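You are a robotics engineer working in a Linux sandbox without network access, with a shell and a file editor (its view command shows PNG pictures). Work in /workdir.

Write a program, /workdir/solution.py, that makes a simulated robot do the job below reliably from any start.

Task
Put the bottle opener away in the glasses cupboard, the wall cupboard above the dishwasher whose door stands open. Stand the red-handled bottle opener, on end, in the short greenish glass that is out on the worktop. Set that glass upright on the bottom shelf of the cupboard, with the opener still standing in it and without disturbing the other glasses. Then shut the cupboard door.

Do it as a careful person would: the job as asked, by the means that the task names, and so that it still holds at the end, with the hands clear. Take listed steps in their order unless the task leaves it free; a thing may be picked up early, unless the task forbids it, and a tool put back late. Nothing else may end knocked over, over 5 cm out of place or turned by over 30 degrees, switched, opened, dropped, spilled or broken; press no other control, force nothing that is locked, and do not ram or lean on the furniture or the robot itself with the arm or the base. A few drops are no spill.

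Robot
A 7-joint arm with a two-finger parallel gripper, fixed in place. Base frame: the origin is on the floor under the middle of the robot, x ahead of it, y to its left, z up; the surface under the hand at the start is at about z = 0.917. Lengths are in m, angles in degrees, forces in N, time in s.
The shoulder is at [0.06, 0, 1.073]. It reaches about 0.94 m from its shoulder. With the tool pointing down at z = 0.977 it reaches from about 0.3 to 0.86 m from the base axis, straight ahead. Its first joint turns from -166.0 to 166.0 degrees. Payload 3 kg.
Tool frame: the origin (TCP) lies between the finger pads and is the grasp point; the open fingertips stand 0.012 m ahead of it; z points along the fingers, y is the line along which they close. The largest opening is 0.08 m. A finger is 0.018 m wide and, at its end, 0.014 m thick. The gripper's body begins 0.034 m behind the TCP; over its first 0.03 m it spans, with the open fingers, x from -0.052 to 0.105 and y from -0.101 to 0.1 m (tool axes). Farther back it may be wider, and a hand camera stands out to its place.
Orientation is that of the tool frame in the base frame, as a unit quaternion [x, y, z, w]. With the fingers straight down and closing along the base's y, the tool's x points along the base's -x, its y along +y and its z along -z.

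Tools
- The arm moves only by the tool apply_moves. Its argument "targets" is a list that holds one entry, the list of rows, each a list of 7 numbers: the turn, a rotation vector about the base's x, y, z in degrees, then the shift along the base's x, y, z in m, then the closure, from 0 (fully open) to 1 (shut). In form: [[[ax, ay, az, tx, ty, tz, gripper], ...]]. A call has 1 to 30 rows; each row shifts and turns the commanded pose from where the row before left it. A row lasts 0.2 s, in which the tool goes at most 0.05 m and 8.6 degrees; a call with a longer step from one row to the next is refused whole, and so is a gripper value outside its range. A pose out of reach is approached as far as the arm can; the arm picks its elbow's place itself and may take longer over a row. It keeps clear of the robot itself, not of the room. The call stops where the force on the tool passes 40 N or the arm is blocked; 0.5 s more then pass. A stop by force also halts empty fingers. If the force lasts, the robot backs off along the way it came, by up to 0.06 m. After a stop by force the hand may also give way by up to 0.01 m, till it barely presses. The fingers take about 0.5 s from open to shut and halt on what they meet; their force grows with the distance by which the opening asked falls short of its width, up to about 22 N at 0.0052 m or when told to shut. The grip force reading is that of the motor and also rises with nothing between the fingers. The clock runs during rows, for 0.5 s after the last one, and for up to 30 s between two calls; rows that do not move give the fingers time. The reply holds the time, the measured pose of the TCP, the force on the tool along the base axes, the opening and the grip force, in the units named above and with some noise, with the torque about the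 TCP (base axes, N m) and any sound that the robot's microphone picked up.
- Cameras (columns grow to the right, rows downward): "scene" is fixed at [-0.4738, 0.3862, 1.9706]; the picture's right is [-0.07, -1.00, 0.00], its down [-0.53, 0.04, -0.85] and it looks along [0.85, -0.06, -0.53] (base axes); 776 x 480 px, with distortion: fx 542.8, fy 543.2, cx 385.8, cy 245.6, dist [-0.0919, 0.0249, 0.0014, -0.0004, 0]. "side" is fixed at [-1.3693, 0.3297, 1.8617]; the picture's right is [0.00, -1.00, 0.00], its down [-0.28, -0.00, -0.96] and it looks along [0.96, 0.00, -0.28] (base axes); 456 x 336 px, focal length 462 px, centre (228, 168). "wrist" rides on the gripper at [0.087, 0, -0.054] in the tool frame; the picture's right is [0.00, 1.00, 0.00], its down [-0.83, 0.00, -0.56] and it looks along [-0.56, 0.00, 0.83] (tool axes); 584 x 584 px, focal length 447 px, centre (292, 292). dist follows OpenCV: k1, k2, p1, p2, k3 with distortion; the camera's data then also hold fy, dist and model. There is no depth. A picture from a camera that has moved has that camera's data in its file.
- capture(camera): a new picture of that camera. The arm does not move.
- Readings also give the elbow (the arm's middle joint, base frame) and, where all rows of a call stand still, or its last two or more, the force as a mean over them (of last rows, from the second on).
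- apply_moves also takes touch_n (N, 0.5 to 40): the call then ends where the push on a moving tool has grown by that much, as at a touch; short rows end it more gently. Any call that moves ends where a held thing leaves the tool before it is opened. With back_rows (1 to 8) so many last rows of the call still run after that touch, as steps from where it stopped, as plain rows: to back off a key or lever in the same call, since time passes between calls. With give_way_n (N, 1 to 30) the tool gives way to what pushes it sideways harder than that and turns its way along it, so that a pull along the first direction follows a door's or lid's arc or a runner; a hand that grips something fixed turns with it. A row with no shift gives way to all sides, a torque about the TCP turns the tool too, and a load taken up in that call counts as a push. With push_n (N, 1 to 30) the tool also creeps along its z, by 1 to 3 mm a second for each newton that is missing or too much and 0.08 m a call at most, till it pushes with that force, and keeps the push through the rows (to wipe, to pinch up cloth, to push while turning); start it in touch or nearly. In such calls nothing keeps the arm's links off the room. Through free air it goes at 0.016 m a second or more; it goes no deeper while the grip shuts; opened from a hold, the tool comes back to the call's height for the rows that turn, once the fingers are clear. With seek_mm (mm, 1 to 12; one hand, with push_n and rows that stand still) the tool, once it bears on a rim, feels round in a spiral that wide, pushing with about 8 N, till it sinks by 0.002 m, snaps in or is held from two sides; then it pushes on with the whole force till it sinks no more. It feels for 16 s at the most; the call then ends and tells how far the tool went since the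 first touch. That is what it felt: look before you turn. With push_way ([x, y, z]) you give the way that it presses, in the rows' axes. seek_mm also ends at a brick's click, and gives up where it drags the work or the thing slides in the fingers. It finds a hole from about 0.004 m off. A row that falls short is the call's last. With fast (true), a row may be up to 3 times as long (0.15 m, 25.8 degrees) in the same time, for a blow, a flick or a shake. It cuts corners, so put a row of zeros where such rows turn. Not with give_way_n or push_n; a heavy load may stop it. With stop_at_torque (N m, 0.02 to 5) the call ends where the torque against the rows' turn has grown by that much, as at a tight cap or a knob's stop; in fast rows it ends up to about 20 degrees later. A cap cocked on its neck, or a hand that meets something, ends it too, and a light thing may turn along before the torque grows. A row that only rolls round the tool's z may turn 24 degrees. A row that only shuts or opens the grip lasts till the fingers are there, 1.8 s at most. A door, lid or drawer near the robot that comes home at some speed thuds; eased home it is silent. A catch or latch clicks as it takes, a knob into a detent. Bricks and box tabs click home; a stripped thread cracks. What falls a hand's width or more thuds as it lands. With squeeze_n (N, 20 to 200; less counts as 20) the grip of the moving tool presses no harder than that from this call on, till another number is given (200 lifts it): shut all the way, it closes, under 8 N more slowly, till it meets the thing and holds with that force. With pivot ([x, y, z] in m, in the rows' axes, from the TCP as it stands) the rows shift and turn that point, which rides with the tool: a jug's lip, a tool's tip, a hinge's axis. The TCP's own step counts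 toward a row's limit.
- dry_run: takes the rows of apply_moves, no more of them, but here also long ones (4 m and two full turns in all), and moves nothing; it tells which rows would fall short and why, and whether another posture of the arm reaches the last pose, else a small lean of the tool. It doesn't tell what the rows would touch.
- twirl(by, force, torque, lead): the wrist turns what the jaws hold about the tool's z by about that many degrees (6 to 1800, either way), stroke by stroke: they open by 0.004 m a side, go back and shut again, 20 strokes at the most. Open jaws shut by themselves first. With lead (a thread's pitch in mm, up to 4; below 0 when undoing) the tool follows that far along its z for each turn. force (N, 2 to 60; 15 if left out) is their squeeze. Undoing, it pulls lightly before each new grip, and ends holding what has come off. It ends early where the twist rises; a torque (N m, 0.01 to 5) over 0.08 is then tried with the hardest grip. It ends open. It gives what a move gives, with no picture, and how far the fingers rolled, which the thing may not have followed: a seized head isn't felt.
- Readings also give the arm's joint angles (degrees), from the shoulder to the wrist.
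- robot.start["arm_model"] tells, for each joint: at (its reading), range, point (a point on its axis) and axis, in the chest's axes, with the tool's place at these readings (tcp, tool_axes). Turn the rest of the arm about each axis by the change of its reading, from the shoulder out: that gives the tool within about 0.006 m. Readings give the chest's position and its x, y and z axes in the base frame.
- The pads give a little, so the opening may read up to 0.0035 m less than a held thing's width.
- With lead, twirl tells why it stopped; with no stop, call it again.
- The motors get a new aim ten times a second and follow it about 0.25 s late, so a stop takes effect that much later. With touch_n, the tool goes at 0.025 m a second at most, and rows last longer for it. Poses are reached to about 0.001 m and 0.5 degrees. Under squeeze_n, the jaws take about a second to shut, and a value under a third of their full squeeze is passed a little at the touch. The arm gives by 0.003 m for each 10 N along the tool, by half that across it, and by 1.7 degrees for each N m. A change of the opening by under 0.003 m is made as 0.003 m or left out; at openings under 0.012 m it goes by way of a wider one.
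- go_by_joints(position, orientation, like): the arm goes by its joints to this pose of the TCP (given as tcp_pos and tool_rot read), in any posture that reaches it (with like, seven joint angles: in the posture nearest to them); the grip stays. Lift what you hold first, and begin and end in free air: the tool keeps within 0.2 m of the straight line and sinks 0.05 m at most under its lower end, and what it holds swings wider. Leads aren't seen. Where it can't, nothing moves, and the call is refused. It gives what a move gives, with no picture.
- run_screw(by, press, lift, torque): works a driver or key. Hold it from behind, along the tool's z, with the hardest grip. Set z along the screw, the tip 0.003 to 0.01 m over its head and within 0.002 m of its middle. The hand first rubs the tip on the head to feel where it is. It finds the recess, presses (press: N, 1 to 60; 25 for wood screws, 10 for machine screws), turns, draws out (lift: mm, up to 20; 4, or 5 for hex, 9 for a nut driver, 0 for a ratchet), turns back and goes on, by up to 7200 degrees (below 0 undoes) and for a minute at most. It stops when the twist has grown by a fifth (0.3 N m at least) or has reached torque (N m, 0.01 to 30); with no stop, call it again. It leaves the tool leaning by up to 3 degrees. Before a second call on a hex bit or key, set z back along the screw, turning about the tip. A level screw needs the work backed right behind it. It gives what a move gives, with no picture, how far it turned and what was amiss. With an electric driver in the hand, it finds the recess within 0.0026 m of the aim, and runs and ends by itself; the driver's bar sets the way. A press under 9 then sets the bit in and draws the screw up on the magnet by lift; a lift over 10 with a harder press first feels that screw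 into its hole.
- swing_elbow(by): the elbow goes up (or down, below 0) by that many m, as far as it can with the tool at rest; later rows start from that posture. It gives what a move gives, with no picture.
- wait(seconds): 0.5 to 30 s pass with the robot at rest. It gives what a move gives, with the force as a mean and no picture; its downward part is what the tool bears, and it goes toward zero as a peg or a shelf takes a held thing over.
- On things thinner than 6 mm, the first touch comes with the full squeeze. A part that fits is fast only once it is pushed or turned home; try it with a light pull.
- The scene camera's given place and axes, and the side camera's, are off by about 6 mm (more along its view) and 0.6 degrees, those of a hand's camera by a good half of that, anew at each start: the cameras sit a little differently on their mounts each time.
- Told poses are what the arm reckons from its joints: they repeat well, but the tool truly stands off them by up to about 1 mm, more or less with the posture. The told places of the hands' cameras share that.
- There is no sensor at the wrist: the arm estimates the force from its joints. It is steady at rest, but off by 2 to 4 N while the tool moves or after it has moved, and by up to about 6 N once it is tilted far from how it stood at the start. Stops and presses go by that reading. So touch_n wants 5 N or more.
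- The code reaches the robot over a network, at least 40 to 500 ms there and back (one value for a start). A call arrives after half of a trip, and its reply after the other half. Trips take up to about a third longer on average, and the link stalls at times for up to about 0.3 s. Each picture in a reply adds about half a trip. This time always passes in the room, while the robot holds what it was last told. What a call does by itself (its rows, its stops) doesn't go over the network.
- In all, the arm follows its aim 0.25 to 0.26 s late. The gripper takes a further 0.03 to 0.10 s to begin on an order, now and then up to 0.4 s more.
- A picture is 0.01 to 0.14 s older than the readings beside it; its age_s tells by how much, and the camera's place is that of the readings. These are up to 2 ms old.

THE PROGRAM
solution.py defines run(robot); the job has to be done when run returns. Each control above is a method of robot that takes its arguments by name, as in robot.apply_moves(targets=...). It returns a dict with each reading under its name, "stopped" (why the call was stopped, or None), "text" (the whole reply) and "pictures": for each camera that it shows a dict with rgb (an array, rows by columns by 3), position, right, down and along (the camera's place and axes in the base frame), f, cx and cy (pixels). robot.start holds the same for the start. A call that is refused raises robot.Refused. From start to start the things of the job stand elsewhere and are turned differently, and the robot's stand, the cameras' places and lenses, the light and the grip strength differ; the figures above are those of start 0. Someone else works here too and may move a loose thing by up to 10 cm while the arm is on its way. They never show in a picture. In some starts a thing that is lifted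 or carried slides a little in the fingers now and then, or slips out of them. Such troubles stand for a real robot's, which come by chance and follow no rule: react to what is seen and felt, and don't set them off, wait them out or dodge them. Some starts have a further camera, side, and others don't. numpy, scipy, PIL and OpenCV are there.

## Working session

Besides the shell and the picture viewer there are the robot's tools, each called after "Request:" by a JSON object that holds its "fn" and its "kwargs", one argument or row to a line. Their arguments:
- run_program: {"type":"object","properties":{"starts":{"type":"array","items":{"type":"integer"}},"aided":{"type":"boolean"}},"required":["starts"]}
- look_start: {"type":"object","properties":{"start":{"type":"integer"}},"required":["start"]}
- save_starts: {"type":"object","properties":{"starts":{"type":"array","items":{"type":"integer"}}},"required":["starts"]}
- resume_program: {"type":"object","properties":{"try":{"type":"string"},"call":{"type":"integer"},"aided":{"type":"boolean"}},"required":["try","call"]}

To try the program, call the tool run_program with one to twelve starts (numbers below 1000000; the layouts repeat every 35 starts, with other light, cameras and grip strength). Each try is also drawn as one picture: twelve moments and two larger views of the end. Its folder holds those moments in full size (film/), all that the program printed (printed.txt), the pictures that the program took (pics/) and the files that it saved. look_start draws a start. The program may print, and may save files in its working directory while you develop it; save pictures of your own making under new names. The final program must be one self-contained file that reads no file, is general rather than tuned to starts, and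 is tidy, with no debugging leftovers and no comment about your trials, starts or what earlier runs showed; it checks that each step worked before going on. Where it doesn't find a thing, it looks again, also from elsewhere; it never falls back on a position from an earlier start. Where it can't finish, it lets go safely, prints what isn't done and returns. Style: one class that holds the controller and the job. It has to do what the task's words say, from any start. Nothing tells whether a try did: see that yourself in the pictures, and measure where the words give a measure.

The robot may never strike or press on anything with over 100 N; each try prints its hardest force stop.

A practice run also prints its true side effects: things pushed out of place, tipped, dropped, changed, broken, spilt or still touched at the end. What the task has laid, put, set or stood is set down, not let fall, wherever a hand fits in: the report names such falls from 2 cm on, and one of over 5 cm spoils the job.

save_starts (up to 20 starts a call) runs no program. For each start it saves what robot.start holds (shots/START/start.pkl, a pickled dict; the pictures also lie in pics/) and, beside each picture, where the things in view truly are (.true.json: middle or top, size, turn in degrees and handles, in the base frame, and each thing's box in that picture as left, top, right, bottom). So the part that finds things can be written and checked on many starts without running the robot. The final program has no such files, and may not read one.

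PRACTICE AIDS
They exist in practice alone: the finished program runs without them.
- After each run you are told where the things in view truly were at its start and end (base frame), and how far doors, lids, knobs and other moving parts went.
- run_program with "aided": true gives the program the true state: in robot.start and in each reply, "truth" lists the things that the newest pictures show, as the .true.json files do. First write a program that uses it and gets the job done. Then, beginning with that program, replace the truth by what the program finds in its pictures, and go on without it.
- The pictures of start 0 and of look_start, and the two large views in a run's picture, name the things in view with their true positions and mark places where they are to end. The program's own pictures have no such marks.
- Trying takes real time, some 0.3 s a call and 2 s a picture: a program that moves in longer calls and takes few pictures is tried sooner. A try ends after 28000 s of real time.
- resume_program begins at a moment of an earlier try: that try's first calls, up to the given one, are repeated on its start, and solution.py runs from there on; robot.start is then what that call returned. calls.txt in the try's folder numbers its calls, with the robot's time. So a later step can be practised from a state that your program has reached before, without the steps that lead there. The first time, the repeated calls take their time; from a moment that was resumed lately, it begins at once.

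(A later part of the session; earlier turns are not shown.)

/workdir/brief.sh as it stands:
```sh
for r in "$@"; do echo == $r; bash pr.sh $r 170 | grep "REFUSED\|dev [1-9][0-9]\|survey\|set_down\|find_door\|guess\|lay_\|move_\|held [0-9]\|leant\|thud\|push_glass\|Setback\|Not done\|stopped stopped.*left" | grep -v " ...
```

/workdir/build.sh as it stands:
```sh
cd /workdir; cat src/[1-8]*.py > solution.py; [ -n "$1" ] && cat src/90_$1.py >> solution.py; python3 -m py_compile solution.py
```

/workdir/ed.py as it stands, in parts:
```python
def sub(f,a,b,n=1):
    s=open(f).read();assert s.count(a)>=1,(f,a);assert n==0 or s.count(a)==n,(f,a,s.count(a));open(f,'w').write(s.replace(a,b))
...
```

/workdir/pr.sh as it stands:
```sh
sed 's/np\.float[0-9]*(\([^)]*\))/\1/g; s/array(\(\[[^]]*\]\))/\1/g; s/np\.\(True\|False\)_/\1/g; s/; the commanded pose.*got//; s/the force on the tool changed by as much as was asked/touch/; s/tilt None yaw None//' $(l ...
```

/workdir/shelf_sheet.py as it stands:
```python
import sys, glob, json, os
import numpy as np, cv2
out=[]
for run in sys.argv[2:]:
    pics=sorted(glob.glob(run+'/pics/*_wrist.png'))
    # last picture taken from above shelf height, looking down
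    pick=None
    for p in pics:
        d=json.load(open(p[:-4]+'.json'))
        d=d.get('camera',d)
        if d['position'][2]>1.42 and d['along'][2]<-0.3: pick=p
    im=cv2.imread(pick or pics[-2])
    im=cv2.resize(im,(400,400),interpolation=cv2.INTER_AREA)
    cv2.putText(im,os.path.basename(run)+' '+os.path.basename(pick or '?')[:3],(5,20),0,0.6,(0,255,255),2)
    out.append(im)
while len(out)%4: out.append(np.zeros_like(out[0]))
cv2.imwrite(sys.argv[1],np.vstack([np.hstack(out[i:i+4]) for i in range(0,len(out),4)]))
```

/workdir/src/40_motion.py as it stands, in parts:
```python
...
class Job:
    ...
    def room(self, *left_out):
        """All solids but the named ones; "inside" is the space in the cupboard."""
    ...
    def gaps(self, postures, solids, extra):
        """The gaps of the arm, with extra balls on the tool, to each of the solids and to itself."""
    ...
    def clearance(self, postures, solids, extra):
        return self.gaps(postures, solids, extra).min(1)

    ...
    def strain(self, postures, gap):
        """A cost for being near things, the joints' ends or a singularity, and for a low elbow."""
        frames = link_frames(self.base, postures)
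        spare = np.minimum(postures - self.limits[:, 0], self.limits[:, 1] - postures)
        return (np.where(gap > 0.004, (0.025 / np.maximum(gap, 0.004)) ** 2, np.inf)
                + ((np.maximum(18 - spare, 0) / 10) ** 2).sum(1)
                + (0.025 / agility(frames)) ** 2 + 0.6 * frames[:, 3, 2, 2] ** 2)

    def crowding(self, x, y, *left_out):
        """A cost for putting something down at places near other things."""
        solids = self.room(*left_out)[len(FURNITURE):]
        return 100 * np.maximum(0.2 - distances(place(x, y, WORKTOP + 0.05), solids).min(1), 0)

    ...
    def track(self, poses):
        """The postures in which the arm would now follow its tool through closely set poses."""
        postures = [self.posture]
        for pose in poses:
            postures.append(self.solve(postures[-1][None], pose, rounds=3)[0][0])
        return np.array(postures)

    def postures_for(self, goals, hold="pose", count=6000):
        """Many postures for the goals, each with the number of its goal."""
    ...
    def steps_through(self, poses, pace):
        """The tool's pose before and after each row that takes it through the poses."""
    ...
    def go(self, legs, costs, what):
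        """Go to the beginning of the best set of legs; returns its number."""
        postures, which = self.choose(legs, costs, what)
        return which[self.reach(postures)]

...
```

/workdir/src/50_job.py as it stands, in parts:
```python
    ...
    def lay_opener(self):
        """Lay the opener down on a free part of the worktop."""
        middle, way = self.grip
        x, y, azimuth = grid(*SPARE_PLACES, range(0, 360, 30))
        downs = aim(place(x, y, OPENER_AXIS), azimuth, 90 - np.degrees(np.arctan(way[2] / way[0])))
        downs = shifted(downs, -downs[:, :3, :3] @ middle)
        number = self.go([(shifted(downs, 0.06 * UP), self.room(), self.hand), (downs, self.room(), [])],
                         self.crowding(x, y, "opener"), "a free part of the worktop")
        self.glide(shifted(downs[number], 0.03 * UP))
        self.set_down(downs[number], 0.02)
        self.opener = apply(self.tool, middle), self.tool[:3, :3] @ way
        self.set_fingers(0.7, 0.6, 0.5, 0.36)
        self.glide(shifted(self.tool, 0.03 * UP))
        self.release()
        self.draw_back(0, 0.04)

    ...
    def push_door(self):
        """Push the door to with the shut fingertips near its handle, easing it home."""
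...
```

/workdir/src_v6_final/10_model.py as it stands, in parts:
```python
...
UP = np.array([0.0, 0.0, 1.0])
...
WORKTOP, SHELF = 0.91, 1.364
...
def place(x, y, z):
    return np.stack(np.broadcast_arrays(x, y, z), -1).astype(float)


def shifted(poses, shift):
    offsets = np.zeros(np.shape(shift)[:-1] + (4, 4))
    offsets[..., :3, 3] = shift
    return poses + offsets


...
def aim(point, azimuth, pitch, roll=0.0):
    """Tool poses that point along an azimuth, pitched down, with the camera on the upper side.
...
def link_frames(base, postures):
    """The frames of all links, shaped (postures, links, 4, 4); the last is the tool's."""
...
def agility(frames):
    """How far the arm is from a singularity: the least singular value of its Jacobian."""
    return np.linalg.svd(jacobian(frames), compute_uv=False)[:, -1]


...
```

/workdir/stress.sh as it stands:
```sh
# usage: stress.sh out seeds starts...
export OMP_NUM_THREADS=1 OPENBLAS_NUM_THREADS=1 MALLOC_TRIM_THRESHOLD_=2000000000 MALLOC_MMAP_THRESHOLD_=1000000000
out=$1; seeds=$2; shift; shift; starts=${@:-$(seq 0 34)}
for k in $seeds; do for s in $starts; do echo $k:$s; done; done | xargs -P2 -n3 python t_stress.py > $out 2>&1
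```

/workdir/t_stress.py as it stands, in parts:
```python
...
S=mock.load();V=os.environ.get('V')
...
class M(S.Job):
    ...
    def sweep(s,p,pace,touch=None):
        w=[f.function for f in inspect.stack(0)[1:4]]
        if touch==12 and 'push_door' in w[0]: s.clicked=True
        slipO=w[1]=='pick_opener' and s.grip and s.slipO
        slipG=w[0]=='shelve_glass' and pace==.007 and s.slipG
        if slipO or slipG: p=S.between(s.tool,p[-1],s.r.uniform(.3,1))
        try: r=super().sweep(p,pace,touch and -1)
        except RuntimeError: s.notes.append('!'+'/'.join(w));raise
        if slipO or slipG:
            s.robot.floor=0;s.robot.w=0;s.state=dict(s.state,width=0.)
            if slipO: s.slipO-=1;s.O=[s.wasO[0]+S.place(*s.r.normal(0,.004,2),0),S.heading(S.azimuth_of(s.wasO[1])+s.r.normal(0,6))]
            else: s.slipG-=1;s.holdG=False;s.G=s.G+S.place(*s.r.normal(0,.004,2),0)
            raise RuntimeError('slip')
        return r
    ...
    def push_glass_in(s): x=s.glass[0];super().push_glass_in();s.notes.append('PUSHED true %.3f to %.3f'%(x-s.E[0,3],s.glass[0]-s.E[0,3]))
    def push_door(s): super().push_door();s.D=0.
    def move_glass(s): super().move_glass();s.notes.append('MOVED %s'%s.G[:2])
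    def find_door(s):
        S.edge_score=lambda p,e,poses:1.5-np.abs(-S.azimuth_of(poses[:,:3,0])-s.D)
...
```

```bash
cd /workdir && python - <<'EOF'
from ed import sub
f='src/50_job.py'
sub(f,'''        """Lay the opener down on a free part of the worktop."""''','''        """Lay the opener down on a free part of the worktop, where it is easy to take again."""''')
sub(f,'''        number = self.go([(shifted(downs, 0.06 * UP), self.room(), self.hand), (downs, self.room(), [])],
                         self.crowding(x, y, "opener"), "a free part of the worktop")
''','''        postures, which = self.postures_for(aim(place(x, y, WORKTOP + 0.05), azimuth + 180 * (way[0] > 0), 105))
        again = np.full(len(x), 50.0)
        np.minimum.at(again, which, self.strain(postures, self.clearance(postures, self.room(), [])))
        number = self.go([(shifted(downs, 0.06 * UP), self.room(), self.hand), (downs, self.room(), [])],
                         self.crowding(x, y, "opener") + again, "a free part of the worktop")
''')
sub(f,'''        postures, which = self.postures_for(aim(place(x, y, WORKTOP + 0.05), azimuth + 180 * (way[0] > 0), 105))
''','''        grasps = aim(place(x, y, WORKTOP + 0.05), azimuth + 180 * (way[0] > 0), 105)
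        postures, which = self.postures_for(grasps)
''')
sub('t_stress.py',"def push_door(s): super().push_door();s.D=0.","""def push_door(s):
        try: super().push_door()
        finally: s.D=0. if s.clicked else s.door""")
sub('t_stress.py',"""except RuntimeError: s.notes.append('!'+'/'.join(w));raise""","""except RuntimeError:
            Q=s.track(s.steps_through(p,pace)[1:]);R=s.room("inside","glass","opener");g=np.c_[s.gaps(Q,R,[]),2*S.agility(S.link_frames(s.base,Q))-.024]
            k=int(np.argmin(g.min(0)-np.minimum(g[0]-.004,0)));s.notes.append('!%s pace %s solid %d/%d %.3f>%.3f'%('/'.join(w),pace,k,len(R),g[0,k],g[:,k].min()));raise""")
EOF
./build.sh; export OMP_NUM_THREADS=1 OPENBLAS_NUM_THREADS=1 MALLOC_TRIM_THRESHOLD_=2000000000 MALLOC_MMAP_THRESHOLD_=1000000000; python t_24.py; cat > stsum.sh <<'EOF'
wc -l < $1; grep -c "OK " $1; sed 's/~slip. | //g' $1 | grep -v "t [0-9]* \(\[. moved\] | \)*ok$" | cut -c1-${2:-330}
EOF
nohup bash stress.sh st_1.txt "1 2 3 4" > /dev/null 2>&1 &
```

```text
slip
picked (array([-0.045, -0.   ,  0.021]), array([ 0.94 ,  0.   , -0.342])) [-0.023 -0.262  1.011]
picked (array([0.001, 0.   , 0.004]), array([-0.94 ,  0.   ,  0.342])) [-0.14  -0.25   1.011]
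ok
```

```bash
cd /workdir && python shelf_sheet.py sheet027.png runs/027_start22[2356789] runs/027_start23*; sleep 1; while pgrep -f t_stress.py >/dev/null; do sleep 5; done; bash stsum.sh st_1.txt
```

```text
Still running in the background as job /tmp/bash_jobs.1000/07c8957d287d (pid 13221).
```

View /workdir/sheet027.png

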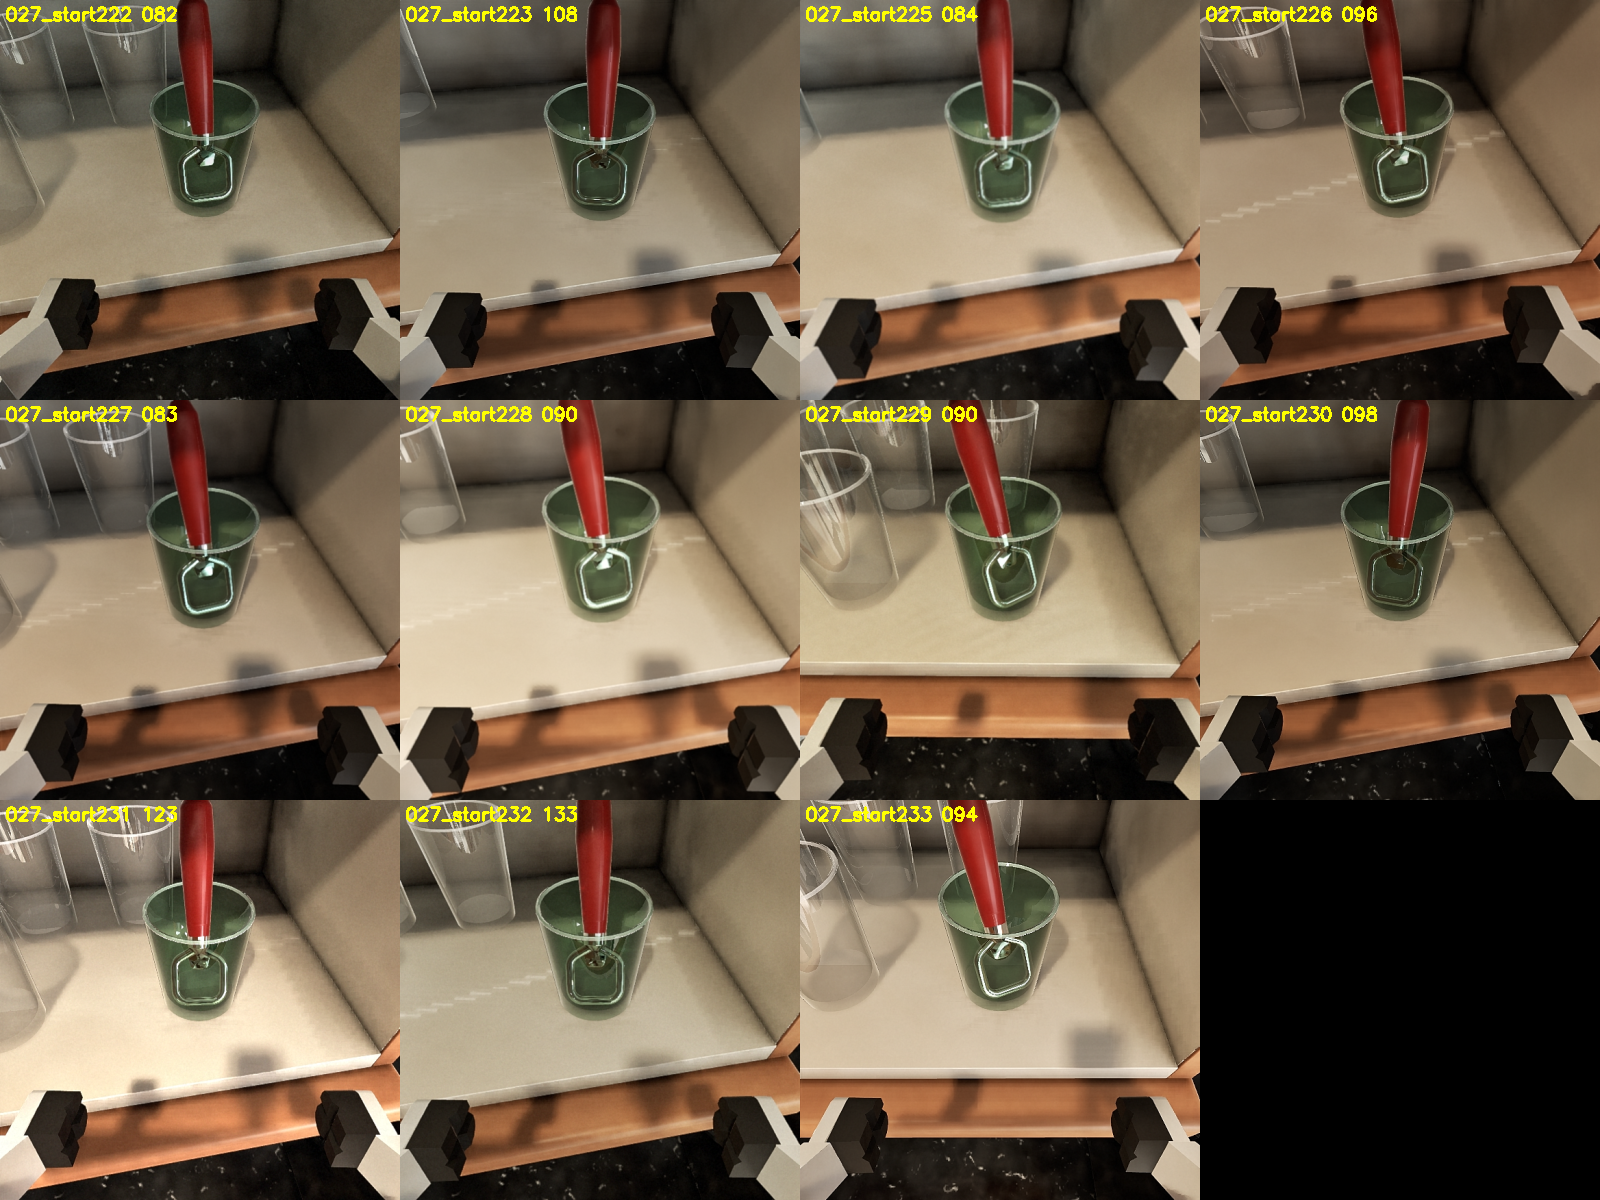

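```bash
cd /workdir && sleep 570; bash stsum.sh st_1.txt
```

```text
79
79
1:4 OK  calls 73 t 40 [O moved] | ~the arm cannot reach the opener. | MOVED [-0.141 -0.15 ] | ok
1:2 OK  calls 114 t 52 LAID | [G moved] | ok
1:7 OK  calls 98 t 34 [G moved] | PUSHED true 0.034 to 0.081 | ok
1:31 OK  calls 122 t 60 [O moved] | LAID | ok
2:4 OK  calls 80 t 36 [O moved] | LAID | [G moved] | ok
2:7 OK  calls 113 t 39 PUSHED true 0.044 to 0.084 | ok
2:26 OK  calls 130 t 72 LAID | [G moved] | ok
2:34 OK  calls 100 t 39 PUSHED true 0.061 to 0.085 | ok
3:4 OK  calls 82 t 33 [O moved] | LAID | [G moved] | ok
3:7 OK  calls 117 t 41 [O moved] | [G moved] | PUSHED true 0.036 to 0.083 | ok
```

```bash
cd /workdir && sleep 570; bash stsum.sh st_1.txt | head -2
```

```text
106
106
```

```bash
cd /workdir; pgrep -f t_stress.py | wc -l; bash stsum.sh st_1.txt
```

```text
0
140
140
1:4 OK  calls 73 t 40 [O moved] | ~the arm cannot reach the opener. | MOVED [-0.141 -0.15 ] | ok
1:2 OK  calls 114 t 52 LAID | [G moved] | ok
1:7 OK  calls 98 t 34 [G moved] | PUSHED true 0.034 to 0.081 | ok
1:31 OK  calls 122 t 60 [O moved] | LAID | ok
2:4 OK  calls 80 t 36 [O moved] | LAID | [G moved] | ok
2:7 OK  calls 113 t 39 PUSHED true 0.044 to 0.084 | ok
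2:26 OK  calls 130 t 72 LAID | [G moved] | ok
2:34 OK  calls 100 t 39 PUSHED true 0.061 to 0.085 | ok
3:4 OK  calls 82 t 33 [O moved] | LAID | [G moved] | ok
3:7 OK  calls 117 t 41 [O moved] | [G moved] | PUSHED true 0.036 to 0.083 | ok
3:26 OK  calls 111 t 52 LAID | ok
3:34 OK  calls 72 t 26 [O moved] | PUSHED true 0.065 to 0.089 | ok
4:2 OK  calls 135 t 53 LAID | ok
4:4 OK  calls 77 t 39 PUSHED true 0.070 to 0.094 | ok
4:7 OK  calls 92 t 31 [O moved] | PUSHED true 0.047 to 0.087 | ok
4:21 OK  calls 119 t 51 [O moved] | LAID | ok
4:26 OK  calls 117 t 64 LAID | [G moved] | ok
4:34 OK  calls 98 t 38 [O moved] | PUSHED true 0.070 to 0.094 | ok
```

```bash
cd /workdir && cp -r src src_v7 && ./build.sh dev
```

```text
(no output)
```

Request:
{"fn": "run_program", "kwargs": {
  "starts": [217,112,147,182,42,224,119,154,189,116,109,131],
  "aided": true
}}

```text
start 217: the program ran to its end; ended at 267 s after 117 calls; force stops 0; side effects: none; picture: runs/029_start217/film.png
truly, at the start (base frame, m): bottle opener middle [0.722, -0.014, 0.922], turned 22.0 degrees; green glass middle [0.685, 0.29, 0.95], turned -115.0 degrees; glasses cupboard bottom shelf top [1.046, 0.212, 1.364], turned -90.0 degrees; glasses cupboard door middle [0.628, 0.361, 1.705], turned to 62.0 degrees (shut 0.0, open 105.0)
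truly, at the end (base frame, m): bottle opener middle [0.959, 0.054, 1.435], turned -66.0 degrees; green glass middle [0.965, 0.043, 1.404], turned -115.0 degrees; glasses cupboard bottom shelf top [1.046, 0.212, 1.364], turned -90.0 degrees; glasses cupboard door middle [0.889, 0.212, 1.705], turned to -0.0 degrees (shut 0.0, open 105.0); tall glass middle [0.97, 0.077, 1.67], turned -88.0 degrees; water glass middle [0.975, 0.313, 1.412], turned -75.0 degrees; tall glass middle [0.971, 0.17, 1.67], turned -81.0 degrees; tall glass middle [0.972, -0.008, 1.67], turned -99.0 degrees; tall glass middle [0.972, 0.265, 1.67], turned -89.0 degrees; water glass middle [0.97, 0.41, 1.412], turned -82.0 degrees; water glass middle [1.1, 0.201, 1.412], turned -90.0 degrees; tall glass middle [0.972, 0.361, 1.67], turned -90.0 degrees; tall glass middle [1.06, 0.19, 1.67], turned -99.0 degrees
truly, parts that move: glasses cupboard door turns from 0 (shut) to 105 (open) degrees: 62 at the start, -0 to 62 on the way, -0 at the end
Setback: what was held has slipped out.
Done: the glass stands in the shut cupboard with the opener in it.

start 112: the program ran to its end; ended at 261 s after 125 calls; force stops 0; side effects: none; picture: runs/029_start112/film.png
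truly, at the start (base frame, m): bottle opener middle [0.722, -0.014, 0.922], turned 22.0 degrees; green glass middle [0.685, 0.29, 0.95], turned -115.0 degrees; glasses cupboard bottom shelf top [1.046, 0.212, 1.364], turned -90.0 degrees; glasses cupboard door middle [0.628, 0.361, 1.705], turned to 62.0 degrees (shut 0.0, open 105.0)
truly, at the end (base frame, m): bottle opener middle [0.964, 0.063, 1.435], turned -91.0 degrees; green glass middle [0.965, 0.05, 1.404], turned -116.0 degrees; glasses cupboard door middle [0.889, 0.212, 1.705], turned to -0.0 degrees (shut 0.0, open 105.0); tall glass middle [0.97, 0.077, 1.67], turned -88.0 degrees; water glass middle [0.975, 0.313, 1.412], turned -75.0 degrees; tall glass middle [0.971, 0.17, 1.67], turned -81.0 degrees; tall glass middle [0.972, 0.265, 1.67], turned -89.0 degrees; water glass middle [0.97, 0.41, 1.412], turned -82.0 degrees; tall glass middle [0.972, 0.361, 1.67], turned -90.0 degrees
truly, parts that move: glasses cupboard door turns from 0 (shut) to 105 (open) degrees: 62 at the start, -0 to 62 on the way, -0 at the end
Setback: what was held has slipped out.
Setback: what was held has slipped out.
Done: the glass stands in the shut cupboard with the opener in it.

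start 147: the program ran to its end; ended at 193 s after 82 calls; force stops 0; side effects: none; picture: runs/029_start147/film.png
truly, at the start (base frame, m): bottle opener middle [0.722, -0.014, 0.922], turned 22.0 degrees; green glass middle [0.685, 0.29, 0.95], turned -115.0 degrees; glasses cupboard bottom shelf top [1.046, 0.212, 1.364], turned -90.0 degrees; glasses cupboard door middle [0.628, 0.361, 1.705], turned to 62.0 degrees (shut 0.0, open 105.0)
truly, at the end (base frame, m): bottle opener middle [0.982, 0.056, 1.435], turned -168.0 degrees; green glass middle [0.97, 0.053, 1.404], turned -116.0 degrees; glasses cupboard bottom shelf top [1.046, 0.212, 1.364], turned -90.0 degrees; glasses cupboard door middle [0.889, 0.212, 1.705], turned to -0.0 degrees (shut 0.0, open 105.0); water glass middle [0.975, 0.313, 1.412], turned -75.0 degrees; tall glass middle [0.97, 0.077, 1.67], turned -88.0 degrees; tall glass middle [0.971, 0.17, 1.67], turned -81.0 degrees; tall glass middle [0.972, -0.008, 1.67], turned -99.0 degrees; tall glass middle [0.972, 0.265, 1.67], turned -89.0 degrees; water glass middle [0.97, 0.41, 1.412], turned -82.0 degrees; water glass middle [1.1, 0.201, 1.412], turned -90.0 degrees
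truly, parts that move: glasses cupboard door turns from 0 (shut) to 105 (open) degrees: 62 at the start, -0 to 62 on the way, -0 at the end
Done: the glass stands in the shut cupboard with the opener in it.

start 182: the program ran to its end; ended at 209 s after 89 calls; force stops 0; side effects: none; picture: runs/029_start182/film.png
truly, at the start (base frame, m): bottle opener middle [0.722, -0.014, 0.922], turned 22.0 degrees; green glass middle [0.685, 0.29, 0.95], turned -115.0 degrees; glasses cupboard bottom shelf top [1.046, 0.212, 1.364], turned -90.0 degrees; glasses cupboard door middle [0.628, 0.361, 1.705], turned to 62.0 degrees (shut 0.0, open 105.0)
truly, at the end (base frame, m): bottle opener middle [0.98, 0.054, 1.435], turned -166.0 degrees; green glass middle [0.967, 0.051, 1.404], turned -116.0 degrees; glasses cupboard bottom shelf top [1.046, 0.212, 1.364], turned -90.0 degrees; glasses cupboard door middle [0.889, 0.212, 1.705], turned to -0.0 degrees (shut 0.0, open 105.0); water glass middle [0.975, 0.313, 1.412], turned -75.0 degrees; tall glass middle [0.97, 0.077, 1.67], turned -88.0 degrees; tall glass middle [0.971, 0.17, 1.67], turned -81.0 degrees; tall glass middle [0.972, -0.008, 1.67], turned -99.0 degrees; tall glass middle [0.972, 0.265, 1.67], turned -89.0 degrees; water glass middle [0.97, 0.41, 1.412], turned -82.0 degrees; water glass middle [1.1, 0.201, 1.412], turned -90.0 degrees
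truly, parts that move: glasses cupboard door turns from 0 (shut) to 105 (open) degrees: 62 at the start, -0 to 62 on the way, -0 at the end
Done: the glass stands in the shut cupboard with the opener in it.

start 42: the program ran to its end; ended at 269 s after 110 calls; force stops 0; side effects: none; picture: runs/029_start42/film.png
truly, at the start (base frame, m): bottle opener middle [0.722, -0.014, 0.922], turned 22.0 degrees; green glass middle [0.685, 0.29, 0.95], turned -115.0 degrees; glasses cupboard bottom shelf top [1.046, 0.212, 1.364], turned -90.0 degrees; glasses cupboard door middle [0.628, 0.361, 1.705], turned to 62.0 degrees (shut 0.0, open 105.0)
truly, at the end (base frame, m): bottle opener middle [0.968, 0.076, 1.435], turned -90.0 degrees; green glass middle [0.969, 0.063, 1.404], turned -115.0 degrees; glasses cupboard bottom shelf top [1.046, 0.212, 1.364], turned -90.0 degrees; glasses cupboard door middle [0.889, 0.212, 1.705], turned to -0.0 degrees (shut 0.0, open 105.0); tall glass middle [0.97, 0.077, 1.67], turned -88.0 degrees; water glass middle [0.975, 0.313, 1.412], turned -75.0 degrees; tall glass middle [0.971, 0.17, 1.67], turned -81.0 degrees; tall glass middle [0.972, -0.008, 1.67], turned -99.0 degrees; tall glass middle [0.972, 0.265, 1.67], turned -89.0 degrees; water glass middle [0.97, 0.41, 1.412], turned -82.0 degrees
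truly, parts that move: glasses cupboard door turns from 0 (shut) to 105 (open) degrees: 62 at the start, -0 to 62 on the way, -0 at the end
Setback: what was held has slipped out.
Done: the glass stands in the shut cupboard with the opener in it.

start 224: the program ran to its end; ended at 191 s after 84 calls; force stops 0; side effects: none; picture: runs/029_start224/film.png
truly, at the start (base frame, m): bottle opener middle [0.66, -0.324, 0.922], turned 147.0 degrees; green glass middle [0.783, -0.124, 0.95], turned -97.0 degrees; glasses cupboard door middle [0.629, 0.164, 1.705], turned to 62.0 degrees (shut 0.0, open 105.0); water glass middle [0.835, -0.12, 1.412], turned -120.0 degrees; water glass middle [0.9, -0.047, 1.412], turned -127.0 degrees; tall glass middle [0.736, -0.212, 1.67], turned -126.0 degrees; tall glass middle [0.67, -0.277, 1.67], turned -133.0 degrees; tall glass middle [0.804, -0.146, 1.67], turned -134.0 degrees
truly, at the end (base frame, m): bottle opener middle [0.66, -0.315, 1.435], turned 94.0 degrees; green glass middle [0.658, -0.303, 1.404], turned -103.0 degrees; glasses cupboard door middle [0.707, -0.125, 1.705], turned to -0.0 degrees (shut 0.0, open 105.0); water glass middle [0.835, -0.12, 1.412], turned -120.0 degrees; tall glass middle [0.736, -0.212, 1.67], turned -126.0 degrees; water glass middle [0.9, -0.047, 1.412], turned -127.0 degrees; tall glass middle [0.804, -0.146, 1.67], turned -134.0 degrees
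truly, parts that move: glasses cupboard door turns from 0 (shut) to 105 (open) degrees: 62 at the start, -0 to 62 on the way, -0 at the end
Done: the glass stands in the shut cupboard with the opener in it.

start 119: the program ran to its end; ended at 188 s after 82 calls; force stops 0; side effects: none; picture: runs/029_start119/film.png
truly, at the start (base frame, m): bottle opener middle [0.66, -0.324, 0.922], turned 147.0 degrees; green glass middle [0.783, -0.124, 0.95], turned -97.0 degrees; glasses cupboard bottom shelf top [0.818, -0.236, 1.364], turned -135.0 degrees; glasses cupboard door middle [0.629, 0.164, 1.705], turned to 62.0 degrees (shut 0.0, open 105.0); water glass middle [0.835, -0.12, 1.412], turned -120.0 degrees; water glass middle [0.9, -0.047, 1.412], turned -127.0 degrees; water glass middle [0.915, -0.216, 1.412], turned -135.0 degrees; tall glass middle [0.736, -0.212, 1.67], turned -126.0 degrees; tall glass middle [0.67, -0.277, 1.67], turned -133.0 degrees; tall glass middle [0.804, -0.146, 1.67], turned -134.0 degrees; water glass middle [0.986, -0.146, 1.412], turned -135.0 degrees; tall glass middle [0.611, -0.339, 1.67], turned -144.0 degrees
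truly, at the end (base frame, m): bottle opener middle [0.663, -0.308, 1.435], turned 138.0 degrees; green glass middle [0.653, -0.3, 1.404], turned -90.0 degrees; glasses cupboard door middle [0.707, -0.125, 1.705], turned to -0.0 degrees (shut 0.0, open 105.0); tall glass middle [0.67, -0.277, 1.67], turned -133.0 degrees; tall glass middle [0.611, -0.339, 1.67], turned -144.0 degrees
truly, parts that move: glasses cupboard door turns from 0 (shut) to 105 (open) degrees: 62 at the start, -0 to 62 on the way, -0 at the end; left grease filter turns from 0 (shut) to 70 (open) degrees: 0.2 at the start, 0.2 to 0.2 on the way, 0.2 at the end
Done: the glass stands in the shut cupboard with the opener in it.

start 154: the program ran to its end; ended at 171 s after 79 calls; force stops 0; side effects: none; picture: runs/029_start154/film.png
truly, at the start (base frame, m): bottle opener middle [0.66, -0.324, 0.922], turned 147.0 degrees; green glass middle [0.783, -0.124, 0.95], turned -97.0 degrees; glasses cupboard door middle [0.629, 0.164, 1.705], turned to 62.0 degrees (shut 0.0, open 105.0); water glass middle [0.835, -0.12, 1.412], turned -120.0 degrees; water glass middle [0.9, -0.047, 1.412], turned -127.0 degrees; tall glass middle [0.736, -0.212, 1.67], turned -126.0 degrees; tall glass middle [0.804, -0.146, 1.67], turned -134.0 degrees
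truly, at the end (base frame, m): glasses cupboard door middle [0.707, -0.125, 1.705], turned to -0.0 degrees (shut 0.0, open 105.0)
truly, parts that move: glasses cupboard door turns from 0 (shut) to 105 (open) degrees: 62 at the start, -0 to 62 on the way, -0 at the end
Done: the glass stands in the shut cupboard with the opener in it.

start 189: the program ran to its end; ended at 177 s after 82 calls; force stops 0; side effects: none; picture: runs/029_start189/film.png
truly, at the start (base frame, m): bottle opener middle [0.66, -0.324, 0.922], turned 147.0 degrees; green glass middle [0.783, -0.124, 0.95], turned -97.0 degrees; glasses cupboard door middle [0.629, 0.164, 1.705], turned to 62.0 degrees (shut 0.0, open 105.0); tall glass middle [0.611, -0.339, 1.67], turned -144.0 degrees
truly, at the end (base frame, m): bottle opener middle [0.666, -0.307, 1.435], turned 144.0 degrees; green glass middle [0.655, -0.3, 1.404], turned -87.0 degrees; glasses cupboard door middle [0.707, -0.125, 1.705], turned to 0.0 degrees (shut 0.0, open 105.0); tall glass middle [0.611, -0.339, 1.67], turned -144.0 degrees
truly, parts that move: glasses cupboard door turns from 0 (shut) to 105 (open) degrees: 62 at the start, 0 to 62 on the way, 0 at the end; left grease filter turns from 0 (shut) to 70 (open) degrees: 0.2 at the start, 0.2 to 0.2 on the way, 0.2 at the end; oven function knob turns from 0 (shut) to 180 (open) degrees: 0 at the start, 0 to 0 on the way, 0 at the end; gas hob front left knob turns from 0 (shut) to 160 (open) degrees: 0 at the start, 0 to 0 on the way, 0 at the end
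Done: the glass stands in the shut cupboard with the opener in it.

start 116: the program ran to its end; ended at 175 s after 83 calls; force stops 0; side effects: none; picture: runs/029_start116/film.png
truly, at the start (base frame, m): bottle opener middle [0.603, -0.408, 0.922], turned 158.0 degrees; green glass middle [0.516, -0.223, 0.95], turned 8.0 degrees; glasses cupboard bottom shelf top [0.818, -0.377, 1.364], turned -135.0 degrees; glasses cupboard door middle [0.629, 0.023, 1.705], turned to 62.0 degrees (shut 0.0, open 105.0); water glass middle [0.74, -0.356, 1.412], turned -120.0 degrees; water glass middle [0.804, -0.285, 1.412], turned -127.0 degrees; water glass middle [0.819, -0.454, 1.412], turned -135.0 degrees; water glass middle [0.748, -0.525, 1.412], turned -135.0 degrees; water glass middle [0.89, -0.383, 1.412], turned -135.0 degrees; tall glass middle [0.67, -0.419, 1.67], turned -133.0 degrees; tall glass middle [0.736, -0.354, 1.67], turned -126.0 degrees
truly, at the end (base frame, m): bottle opener middle [0.665, -0.444, 1.435], turned 161.0 degrees; green glass middle [0.653, -0.44, 1.404], turned 58.0 degrees; glasses cupboard bottom shelf top [0.818, -0.377, 1.364], turned -135.0 degrees; glasses cupboard door middle [0.707, -0.267, 1.705], turned to -0.0 degrees (shut 0.0, open 105.0); water glass middle [0.74, -0.356, 1.412], turned -120.0 degrees; water glass middle [0.804, -0.285, 1.412], turned -127.0 degrees; tall glass middle [0.67, -0.419, 1.67], turned -133.0 degrees; tall glass middle [0.736, -0.354, 1.67], turned -126.0 degrees; tall glass middle [0.611, -0.48, 1.67], turned -144.0 degrees; tall glass middle [0.804, -0.288, 1.67], turned -134.0 degrees; water glass middle [0.819, -0.454, 1.412], turned -135.0 degrees
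truly, parts that move: glasses cupboard door turns from 0 (shut) to 105 (open) degrees: 62 at the start, -0 to 62 on the way, -0 at the end
Done: the glass stands in the shut cupboard with the opener in it.

start 109: the program ran to its end; ended at 197 s after 77 calls; force stops 0; side effects: none; picture: runs/029_start109/film.png
truly, at the start (base frame, m): bottle opener middle [0.817, 0.093, 0.922], turned 149.0 degrees; green glass middle [0.732, -0.063, 0.95], turned -151.0 degrees; glasses cupboard bottom shelf top [0.96, -0.094, 1.364], turned -135.0 degrees; glasses cupboard door middle [0.77, 0.306, 1.705], turned to 62.0 degrees (shut 0.0, open 105.0); water glass middle [0.869, -0.086, 1.412], turned -120.0 degrees; water glass middle [0.934, -0.013, 1.412], turned -127.0 degrees; water glass middle [0.878, -0.253, 1.412], turned -135.0 degrees; water glass middle [0.949, -0.182, 1.412], turned -135.0 degrees
truly, at the end (base frame, m): bottle opener middle [0.796, -0.16, 1.435], turned 130.0 degrees; green glass middle [0.787, -0.151, 1.404], turned -126.0 degrees; glasses cupboard bottom shelf top [0.96, -0.094, 1.364], turned -135.0 degrees; glasses cupboard door middle [0.849, 0.016, 1.705], turned to -0.0 degrees (shut 0.0, open 105.0); water glass middle [0.869, -0.086, 1.412], turned -120.0 degrees; water glass middle [0.934, -0.013, 1.412], turned -127.0 degrees; tall glass middle [0.811, -0.136, 1.67], turned -133.0 degrees; tall glass middle [0.877, -0.071, 1.67], turned -126.0 degrees; tall glass middle [0.752, -0.197, 1.67], turned -144.0 degrees; tall glass middle [0.945, -0.005, 1.67], turned -134.0 degrees; water glass middle [0.949, -0.182, 1.412], turned -135.0 degrees
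truly, parts that move: glasses cupboard door turns from 0 (shut) to 105 (open) degrees: 62 at the start, -0 to 62 on the way, -0 at the end; left grease filter turns from 0 (shut) to 70 (open) degrees: 0.2 at the start, 0.2 to 0.2 on the way, 0.2 at the end; dishwasher power button slides from 0 (shut) to 3 (open) mm: -0 at the start, -0 to -0 on the way, -0 at the end; oven function knob turns from 0 (shut) to 180 (open) degrees: 0 at the start, 0 to 0 on the way, 0 at the end; gas hob front left knob turns from 0 (shut) to 160 (open) degrees: 0 at the start, 0 to 0 on the way, 0 at the end
Done: the glass stands in the shut cupboard with the opener in it.

start 131: the program ran to its end; ended at 258 s after 109 calls; force stops 0; side effects: none; picture: runs/029_start131/film.png
truly, at the start (base frame, m): bottle opener middle [0.496, 0.079, 0.922], turned 179.0 degrees; green glass middle [0.585, 0.173, 0.95], turned -69.0 degrees; glasses cupboard bottom shelf top [0.846, 0.212, 1.364], turned -90.0 degrees; glasses cupboard door middle [0.428, 0.361, 1.705], turned to 62.0 degrees (shut 0.0, open 105.0); water glass middle [0.775, 0.201, 1.412], turned -75.0 degrees; water glass middle [0.77, 0.298, 1.412], turned -82.0 degrees; water glass middle [0.9, 0.189, 1.412], turned -90.0 degrees; water glass middle [0.9, 0.289, 1.412], turned -90.0 degrees; tall glass middle [0.77, 0.077, 1.67], turned -88.0 degrees; tall glass middle [0.771, 0.17, 1.67], turned -81.0 degrees; tall glass middle [0.772, -0.008, 1.67], turned -99.0 degrees; tall glass middle [0.772, 0.265, 1.67], turned -89.0 degrees
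truly, at the end (base frame, m): bottle opener middle [0.79, 0.038, 1.435], turned 161.0 degrees; green glass middle [0.779, 0.042, 1.404], turned -52.0 degrees; glasses cupboard door middle [0.689, 0.212, 1.705], turned to -0.0 degrees (shut 0.0, open 105.0); water glass middle [0.775, 0.201, 1.412], turned -75.0 degrees; water glass middle [0.77, 0.298, 1.412], turned -82.0 degrees
truly, parts that move: glasses cupboard door turns from 0 (shut) to 105 (open) degrees: 62 at the start, -0 to 62 on the way, -0 at the end
Setback: the glass has slid in the fingers.
Done: the glass stands in the shut cupboard with the opener in it.
```

```bash
cd /workdir && ./build.sh && bash brief.sh runs/029_*; for r in 217 42; do bash pr.sh runs/029_start$r 170 | grep -v "find_rims\|find_lying" | sed -n '/stand_opener/,$p' | head -70; done
```

```text
== runs/029_start109
< 15 survey ('err at shelf', [2.1, 3. ], 'yaw', -0.29, 'door', 61.5)
   held 33 bottle opener [-0.5 -0.4  3.3] -4.7 w 0.0218
  call 69 go_by_joints REFUSED [  46.   37.    8.   82. -124.  106. -176.]
== runs/029_start112
< 16 survey ('err at shelf', [-4.1,  0.7], 'yaw', 0.75, 'door', 61.25)
   held 41 bottle opener [-0.7  0.4  7.5] -4.9 w 0.022
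   held 43 bottle opener [0.1 1.  6.2] -1.6 w 0.0218
  call 44 apply_moves t 83.7 stopped stopped in row 10: the held thing left the tool; the commanded pose is now the measured one 
Setback: what was held has slipped out.
   held 55 bottle opener [1.3 0.2 7.6] -5.0 w 0.022
  call 56 apply_moves t 105.5 stopped stopped in row 8: the held thing left the tool; the commanded pose is now the measured one 
Setback: what was held has slipped out.
   held 71 bottle opener [ 0.5 -0.   3. ] -4.7 w 0.022
> 107 push_glass_in t 206.5
== runs/029_start116
  call 17 go_by_joints t 31.6 stopped None dev 75.5 F [0.0, -0.6, 0.5] w 0.0801 []
< 18 survey ('err at shelf', [2.8, 3.6], 'yaw', 0.09, 'door', 61.0)
   held 33 bottle opener [3.6 0.6 3.8] 10.1 w 0.0219
   held 39 bottle opener [3.6 0.7 1.6] 16.4 w 0.0219
   held 42 bottle opener [4.3 0.3 3.4] 13.8 w 0.0219
== runs/029_start119
< 15 survey ('err at shelf', [0.2, 2.6], 'yaw', -0.41, 'door', 62.25)
   held 35 bottle opener [-0.1 -0.1  4.5] 10.2 w 0.0221
== runs/029_start131
< 20 survey ('err at shelf', [-3.9,  1.3], 'yaw', 0.2, 'door', 61.25)
   held 38 bottle opener [2.  0.1 3.8] 20.0 w 0.0224
   held 45 bottle opener [-0.2  0.1  5.8] 19.2 w 0.0224
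  call 53 go_by_joints t 123.4 stopped None dev 23.0 F [2.6, -1.4, -1.0] w 0.08 []
   held 66 green glass [-35.1  -0.7  14.8] 1.0 w 0.07
Setback: the glass has slid in the fingers.
< 70 set_down (True, [ 0.8,  0.4, 14.6])
== runs/029_start147
< 16 survey ('err at shelf', [ 0.1, -0.9], 'yaw', 0.39, 'door', 61.25)
   held 29 bottle opener [ 2.7 -0.2  4.8] 18.3 w 0.0222
  call 32 go_by_joints t 67.2 stopped None dev 15.7 F [2.3, -0.8, -1.9] w 0.0222 []
  call 33 go_by_joints t 69.0 stopped None dev 22.0 F [0.7, -1.3, -2.1] w 0.0222 []
> 62 push_glass_in t 130.6
  call 74 go_by_joints t 163.3 stopped None dev 12.9 F [-0.1, 0.3, -0.8] w 0.0 []
== runs/029_start154
< 16 survey ('err at shelf', [-4.1,  4.8], 'yaw', 0.69, 'door', 61.5)
   held 33 bottle opener [1.6 0.  4.8] 10.2 w 0.0222
   held 38 bottle opener [-1.9 -0.7  5.2] 15.7 w 0.022
   held 41 bottle opener [-4.4 -0.6  6.1] 16.8 w 0.0216
< 44 set_down (True, [ 0. , -0.1,  6. ])
== runs/029_start182
< 16 survey ('err at shelf', [-5.5,  0.4], 'yaw', 0.26, 'door', 62.0)
   held 38 bottle opener [3.2 0.3 5. ] 18.2 w 0.0221
> 69 push_glass_in t 147.6
  call 80 go_by_joints t 177.3 stopped None dev 14.3 F [1.6, -0.9, -1.6] w 0.0 []
== runs/029_start189
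< 15 survey ('err at shelf', [-0.3,  1.2], 'yaw', 0.19, 'door', 62.25)
   held 35 bottle opener [1.9 0.1 4. ] 9.9 w 0.022
   held 38 bottle opener [5.7 0.9 3.1] 11.5 w 0.022
< 44 set_down (True, [ 0.5, -1.1, -5.1])
  call 73 go_by_joints REFUSED [ 62.  15.  -7. 130. -88. 125. -57.]
== runs/029_start217
< 16 survey ('err at shelf', [-3.9, -0.6], 'yaw', 0.12, 'door', 61.75)
   held 38 bottle opener [2.8 0.7 5. ] 17.8 w 0.0222
  call 40 apply_moves t 79.0 stopped stopped in row 5: the held thing left the tool; the commanded pose is now the measured one 
Setback: what was held has slipped out.
   held 61 bottle opener [2.3 0.6 4.4] 18.2 w 0.0222
> 98 push_glass_in t 208.1
== runs/029_start224
< 16 survey ('err at shelf', [-3.8,  3.1], 'yaw', 0.75, 'door', 61.25)
   held 38 bottle opener [1.8 0.5 4.5] 12.1 w 0.0221
   held 62 green glass [-18.6  -0.9  16. ] 5.0 w 0.0679
  call 82 go_by_joints REFUSED [  30.  -38.   -9.  147. -125.   95. -105.]
== runs/029_start42
< 13 find_door (60.75, 62.0)
< 16 survey ('err at shelf', [0.2, 0.5], 'yaw', 0.22, 'door', 60.75)
   held 33 bottle opener [0.5 0.7 6.7] -3.0 w 0.0221
  call 34 apply_moves t 75.4 stopped stopped in row 7: the held thing left the tool; the commanded pose is now the measured one 
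Setback: what was held has slipped out.
   held 54 bottle opener [3.9 0.4 8.2] 18.4 w 0.0217
> 91 push_glass_in t 206.1
> 39 stand_opener t 75.9
  call 40 apply_moves t 79.0 stopped stopped in row 5: the held thing left the tool; the commanded pose is now the measured one dev 0.0 F [2.0, 1.1, -0.8] w 0.0 ['heard: 
   truth 40 bottle opener [0.739, 0.01, 0.922] tilt 1 yaw 39.0 
Setback: what was held has slipped out.
> 40 let_go t 79.0
    46 find_standing_opener (0.0, None, -142)
< 52 plan_carry ('az', 4.0, 'spot', [ 0.031, -0.45 ,  1.428], 0.0, 'pitch', 10.0)
> 52 pick_opener t 101.0
   held 61 bottle opener [2.3 0.6 4.4] 18.2 w 0.0222
> 62 stand_opener t 125.0
    66 held_opener_match 0.95
  call 70 apply_moves t 143.0 stopped stopped in row 27: touch dev 0.0 F [3.6, 3.0, -1.5] w 0.0222 []
< 70 set_down (True, [ 0.2,  0.2, -1.7])
   truth 71 bottle opener [0.683, 0.303, 0.982] tilt 56 yaw -77.0 
    73 find_standing_opener (0.89, 101.0, 100)
> 73 shelve_glass t 148.1
< 73 plan_carry ('az', 7.0, 'spot', [ 0.031, -0.46 ,  1.428], 0.0, 'pitch', 10.0)
    81 find_standing_opener (0.92, 102.0, 100)
    83 find_standing_opener (0.92, 98.0, 100)
    85 find_standing_opener (0.94, 102.0, 100)
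   held 86 green glass [-22.8  -0.2   9.8] 0.0 w 0.0696
    88 find_standing_opener (0.94, 109.0, 103)
    90 find_standing_opener (0.93, 68.0, 64)
    92 find_standing_opener (0.95, 94.0, 90)
  call 94 apply_moves t 200.4 stopped stopped in row 9: touch dev 0.0 F [1.1, 0.0, 0.8] w 0.0696 []
< 94 set_down (True, [-1. , -0.5, -0. ])
> 97 check_shelf t 208.1
    98 find_standing_opener (0.92, 86.0, 96)
> 98 push_glass_in t 208.1
   truth 102 bottle opener [0.959, 0.054, 1.435] tilt 56 yaw -66.0 
   truth 102 green glass [0.965, 0.043, 1.404] tilt 0 yaw -115.0 
> 103 check_shelf t 223.1
    104 find_standing_opener (0.84, 98.0, 111)
> 104 push_door t 223.1
   truth 112 glasses cupboard door [0.697, 0.278, 1.705]  40.7
   truth 113 glasses cupboard door [0.821, 0.218, 1.705]  13.5
  call 114 apply_moves t 262.1 stopped None dev 0.0 F [1.0, 1.3, 0.5] w 0.0 ['heard: click']
   truth 114 glasses cupboard door [0.889, 0.212, 1.705]  -0.0
< 117 find_door (0.5, -0.0)
Done: the glass stands in the shut cupboard with the opener in it.
real time 471
> 55 stand_opener t 121.4
    58 held_opener_match 0.96
  call 62 apply_moves t 142.5 stopped stopped in row 27: touch dev 0.0 F [-0.3, -2.5, -2.2] w 0.0217 []
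< 62 set_down (True, [-1.1, -0.1, -2.3])
   truth 63 bottle opener [0.684, 0.303, 0.981] tilt 56 yaw -87.0 
    65 find_standing_opener (0.91, 94.0, 90)
> 65 shelve_glass t 148.1
< 65 plan_carry ('az', 7.0, 'spot', [ 0.031, -0.44 ,  1.428], 0.0, 'pitch', 10.0)
    74 find_standing_opener (0.9, 90.0, 90)
    76 find_standing_opener (0.92, 90.0, 90)
    78 find_standing_opener (0.94, 98.0, 90)
   held 79 green glass [-22.8  -0.1  10.8] 0.0 w 0.0696
    81 find_standing_opener (0.94, 94.0, 93)
    83 find_standing_opener (0.95, 42.0, 41)
    85 find_standing_opener (0.94, 75.0, 77)
  call 87 apply_moves t 198.2 stopped stopped in row 9: touch dev 0.0 F [-3.6, -1.2, 3.4] w 0.0692 []
< 87 set_down (True, [-0.3, -0.5, -0. ])
> 90 check_shelf t 206.1
    91 find_standing_opener (0.92, 75.0, 84)
> 91 push_glass_in t 206.1
   truth 95 bottle opener [0.968, 0.076, 1.435] tilt 56 yaw -90.0 
   truth 95 green glass [0.969, 0.063, 1.404] tilt 0 yaw -115.0 
> 96 check_shelf t 222.4
    97 find_standing_opener (0.81, 83.0, 87)
> 97 push_door t 222.4
   truth 105 glasses cupboard door [0.701, 0.276, 1.705]  39.9
   truth 106 glasses cupboard door [0.816, 0.219, 1.705]  14.4
  call 107 apply_moves t 262.8 stopped None dev 0.0 F [-1.9, -0.1, 7.0] w 0.0 ['heard: click']
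   truth 107 glasses cupboard door [0.889, 0.212, 1.705]  -0.0
< 110 find_door (-0.5, -0.0)
Done: the glass stands in the shut cupboard with the opener in it.
real time 498
```

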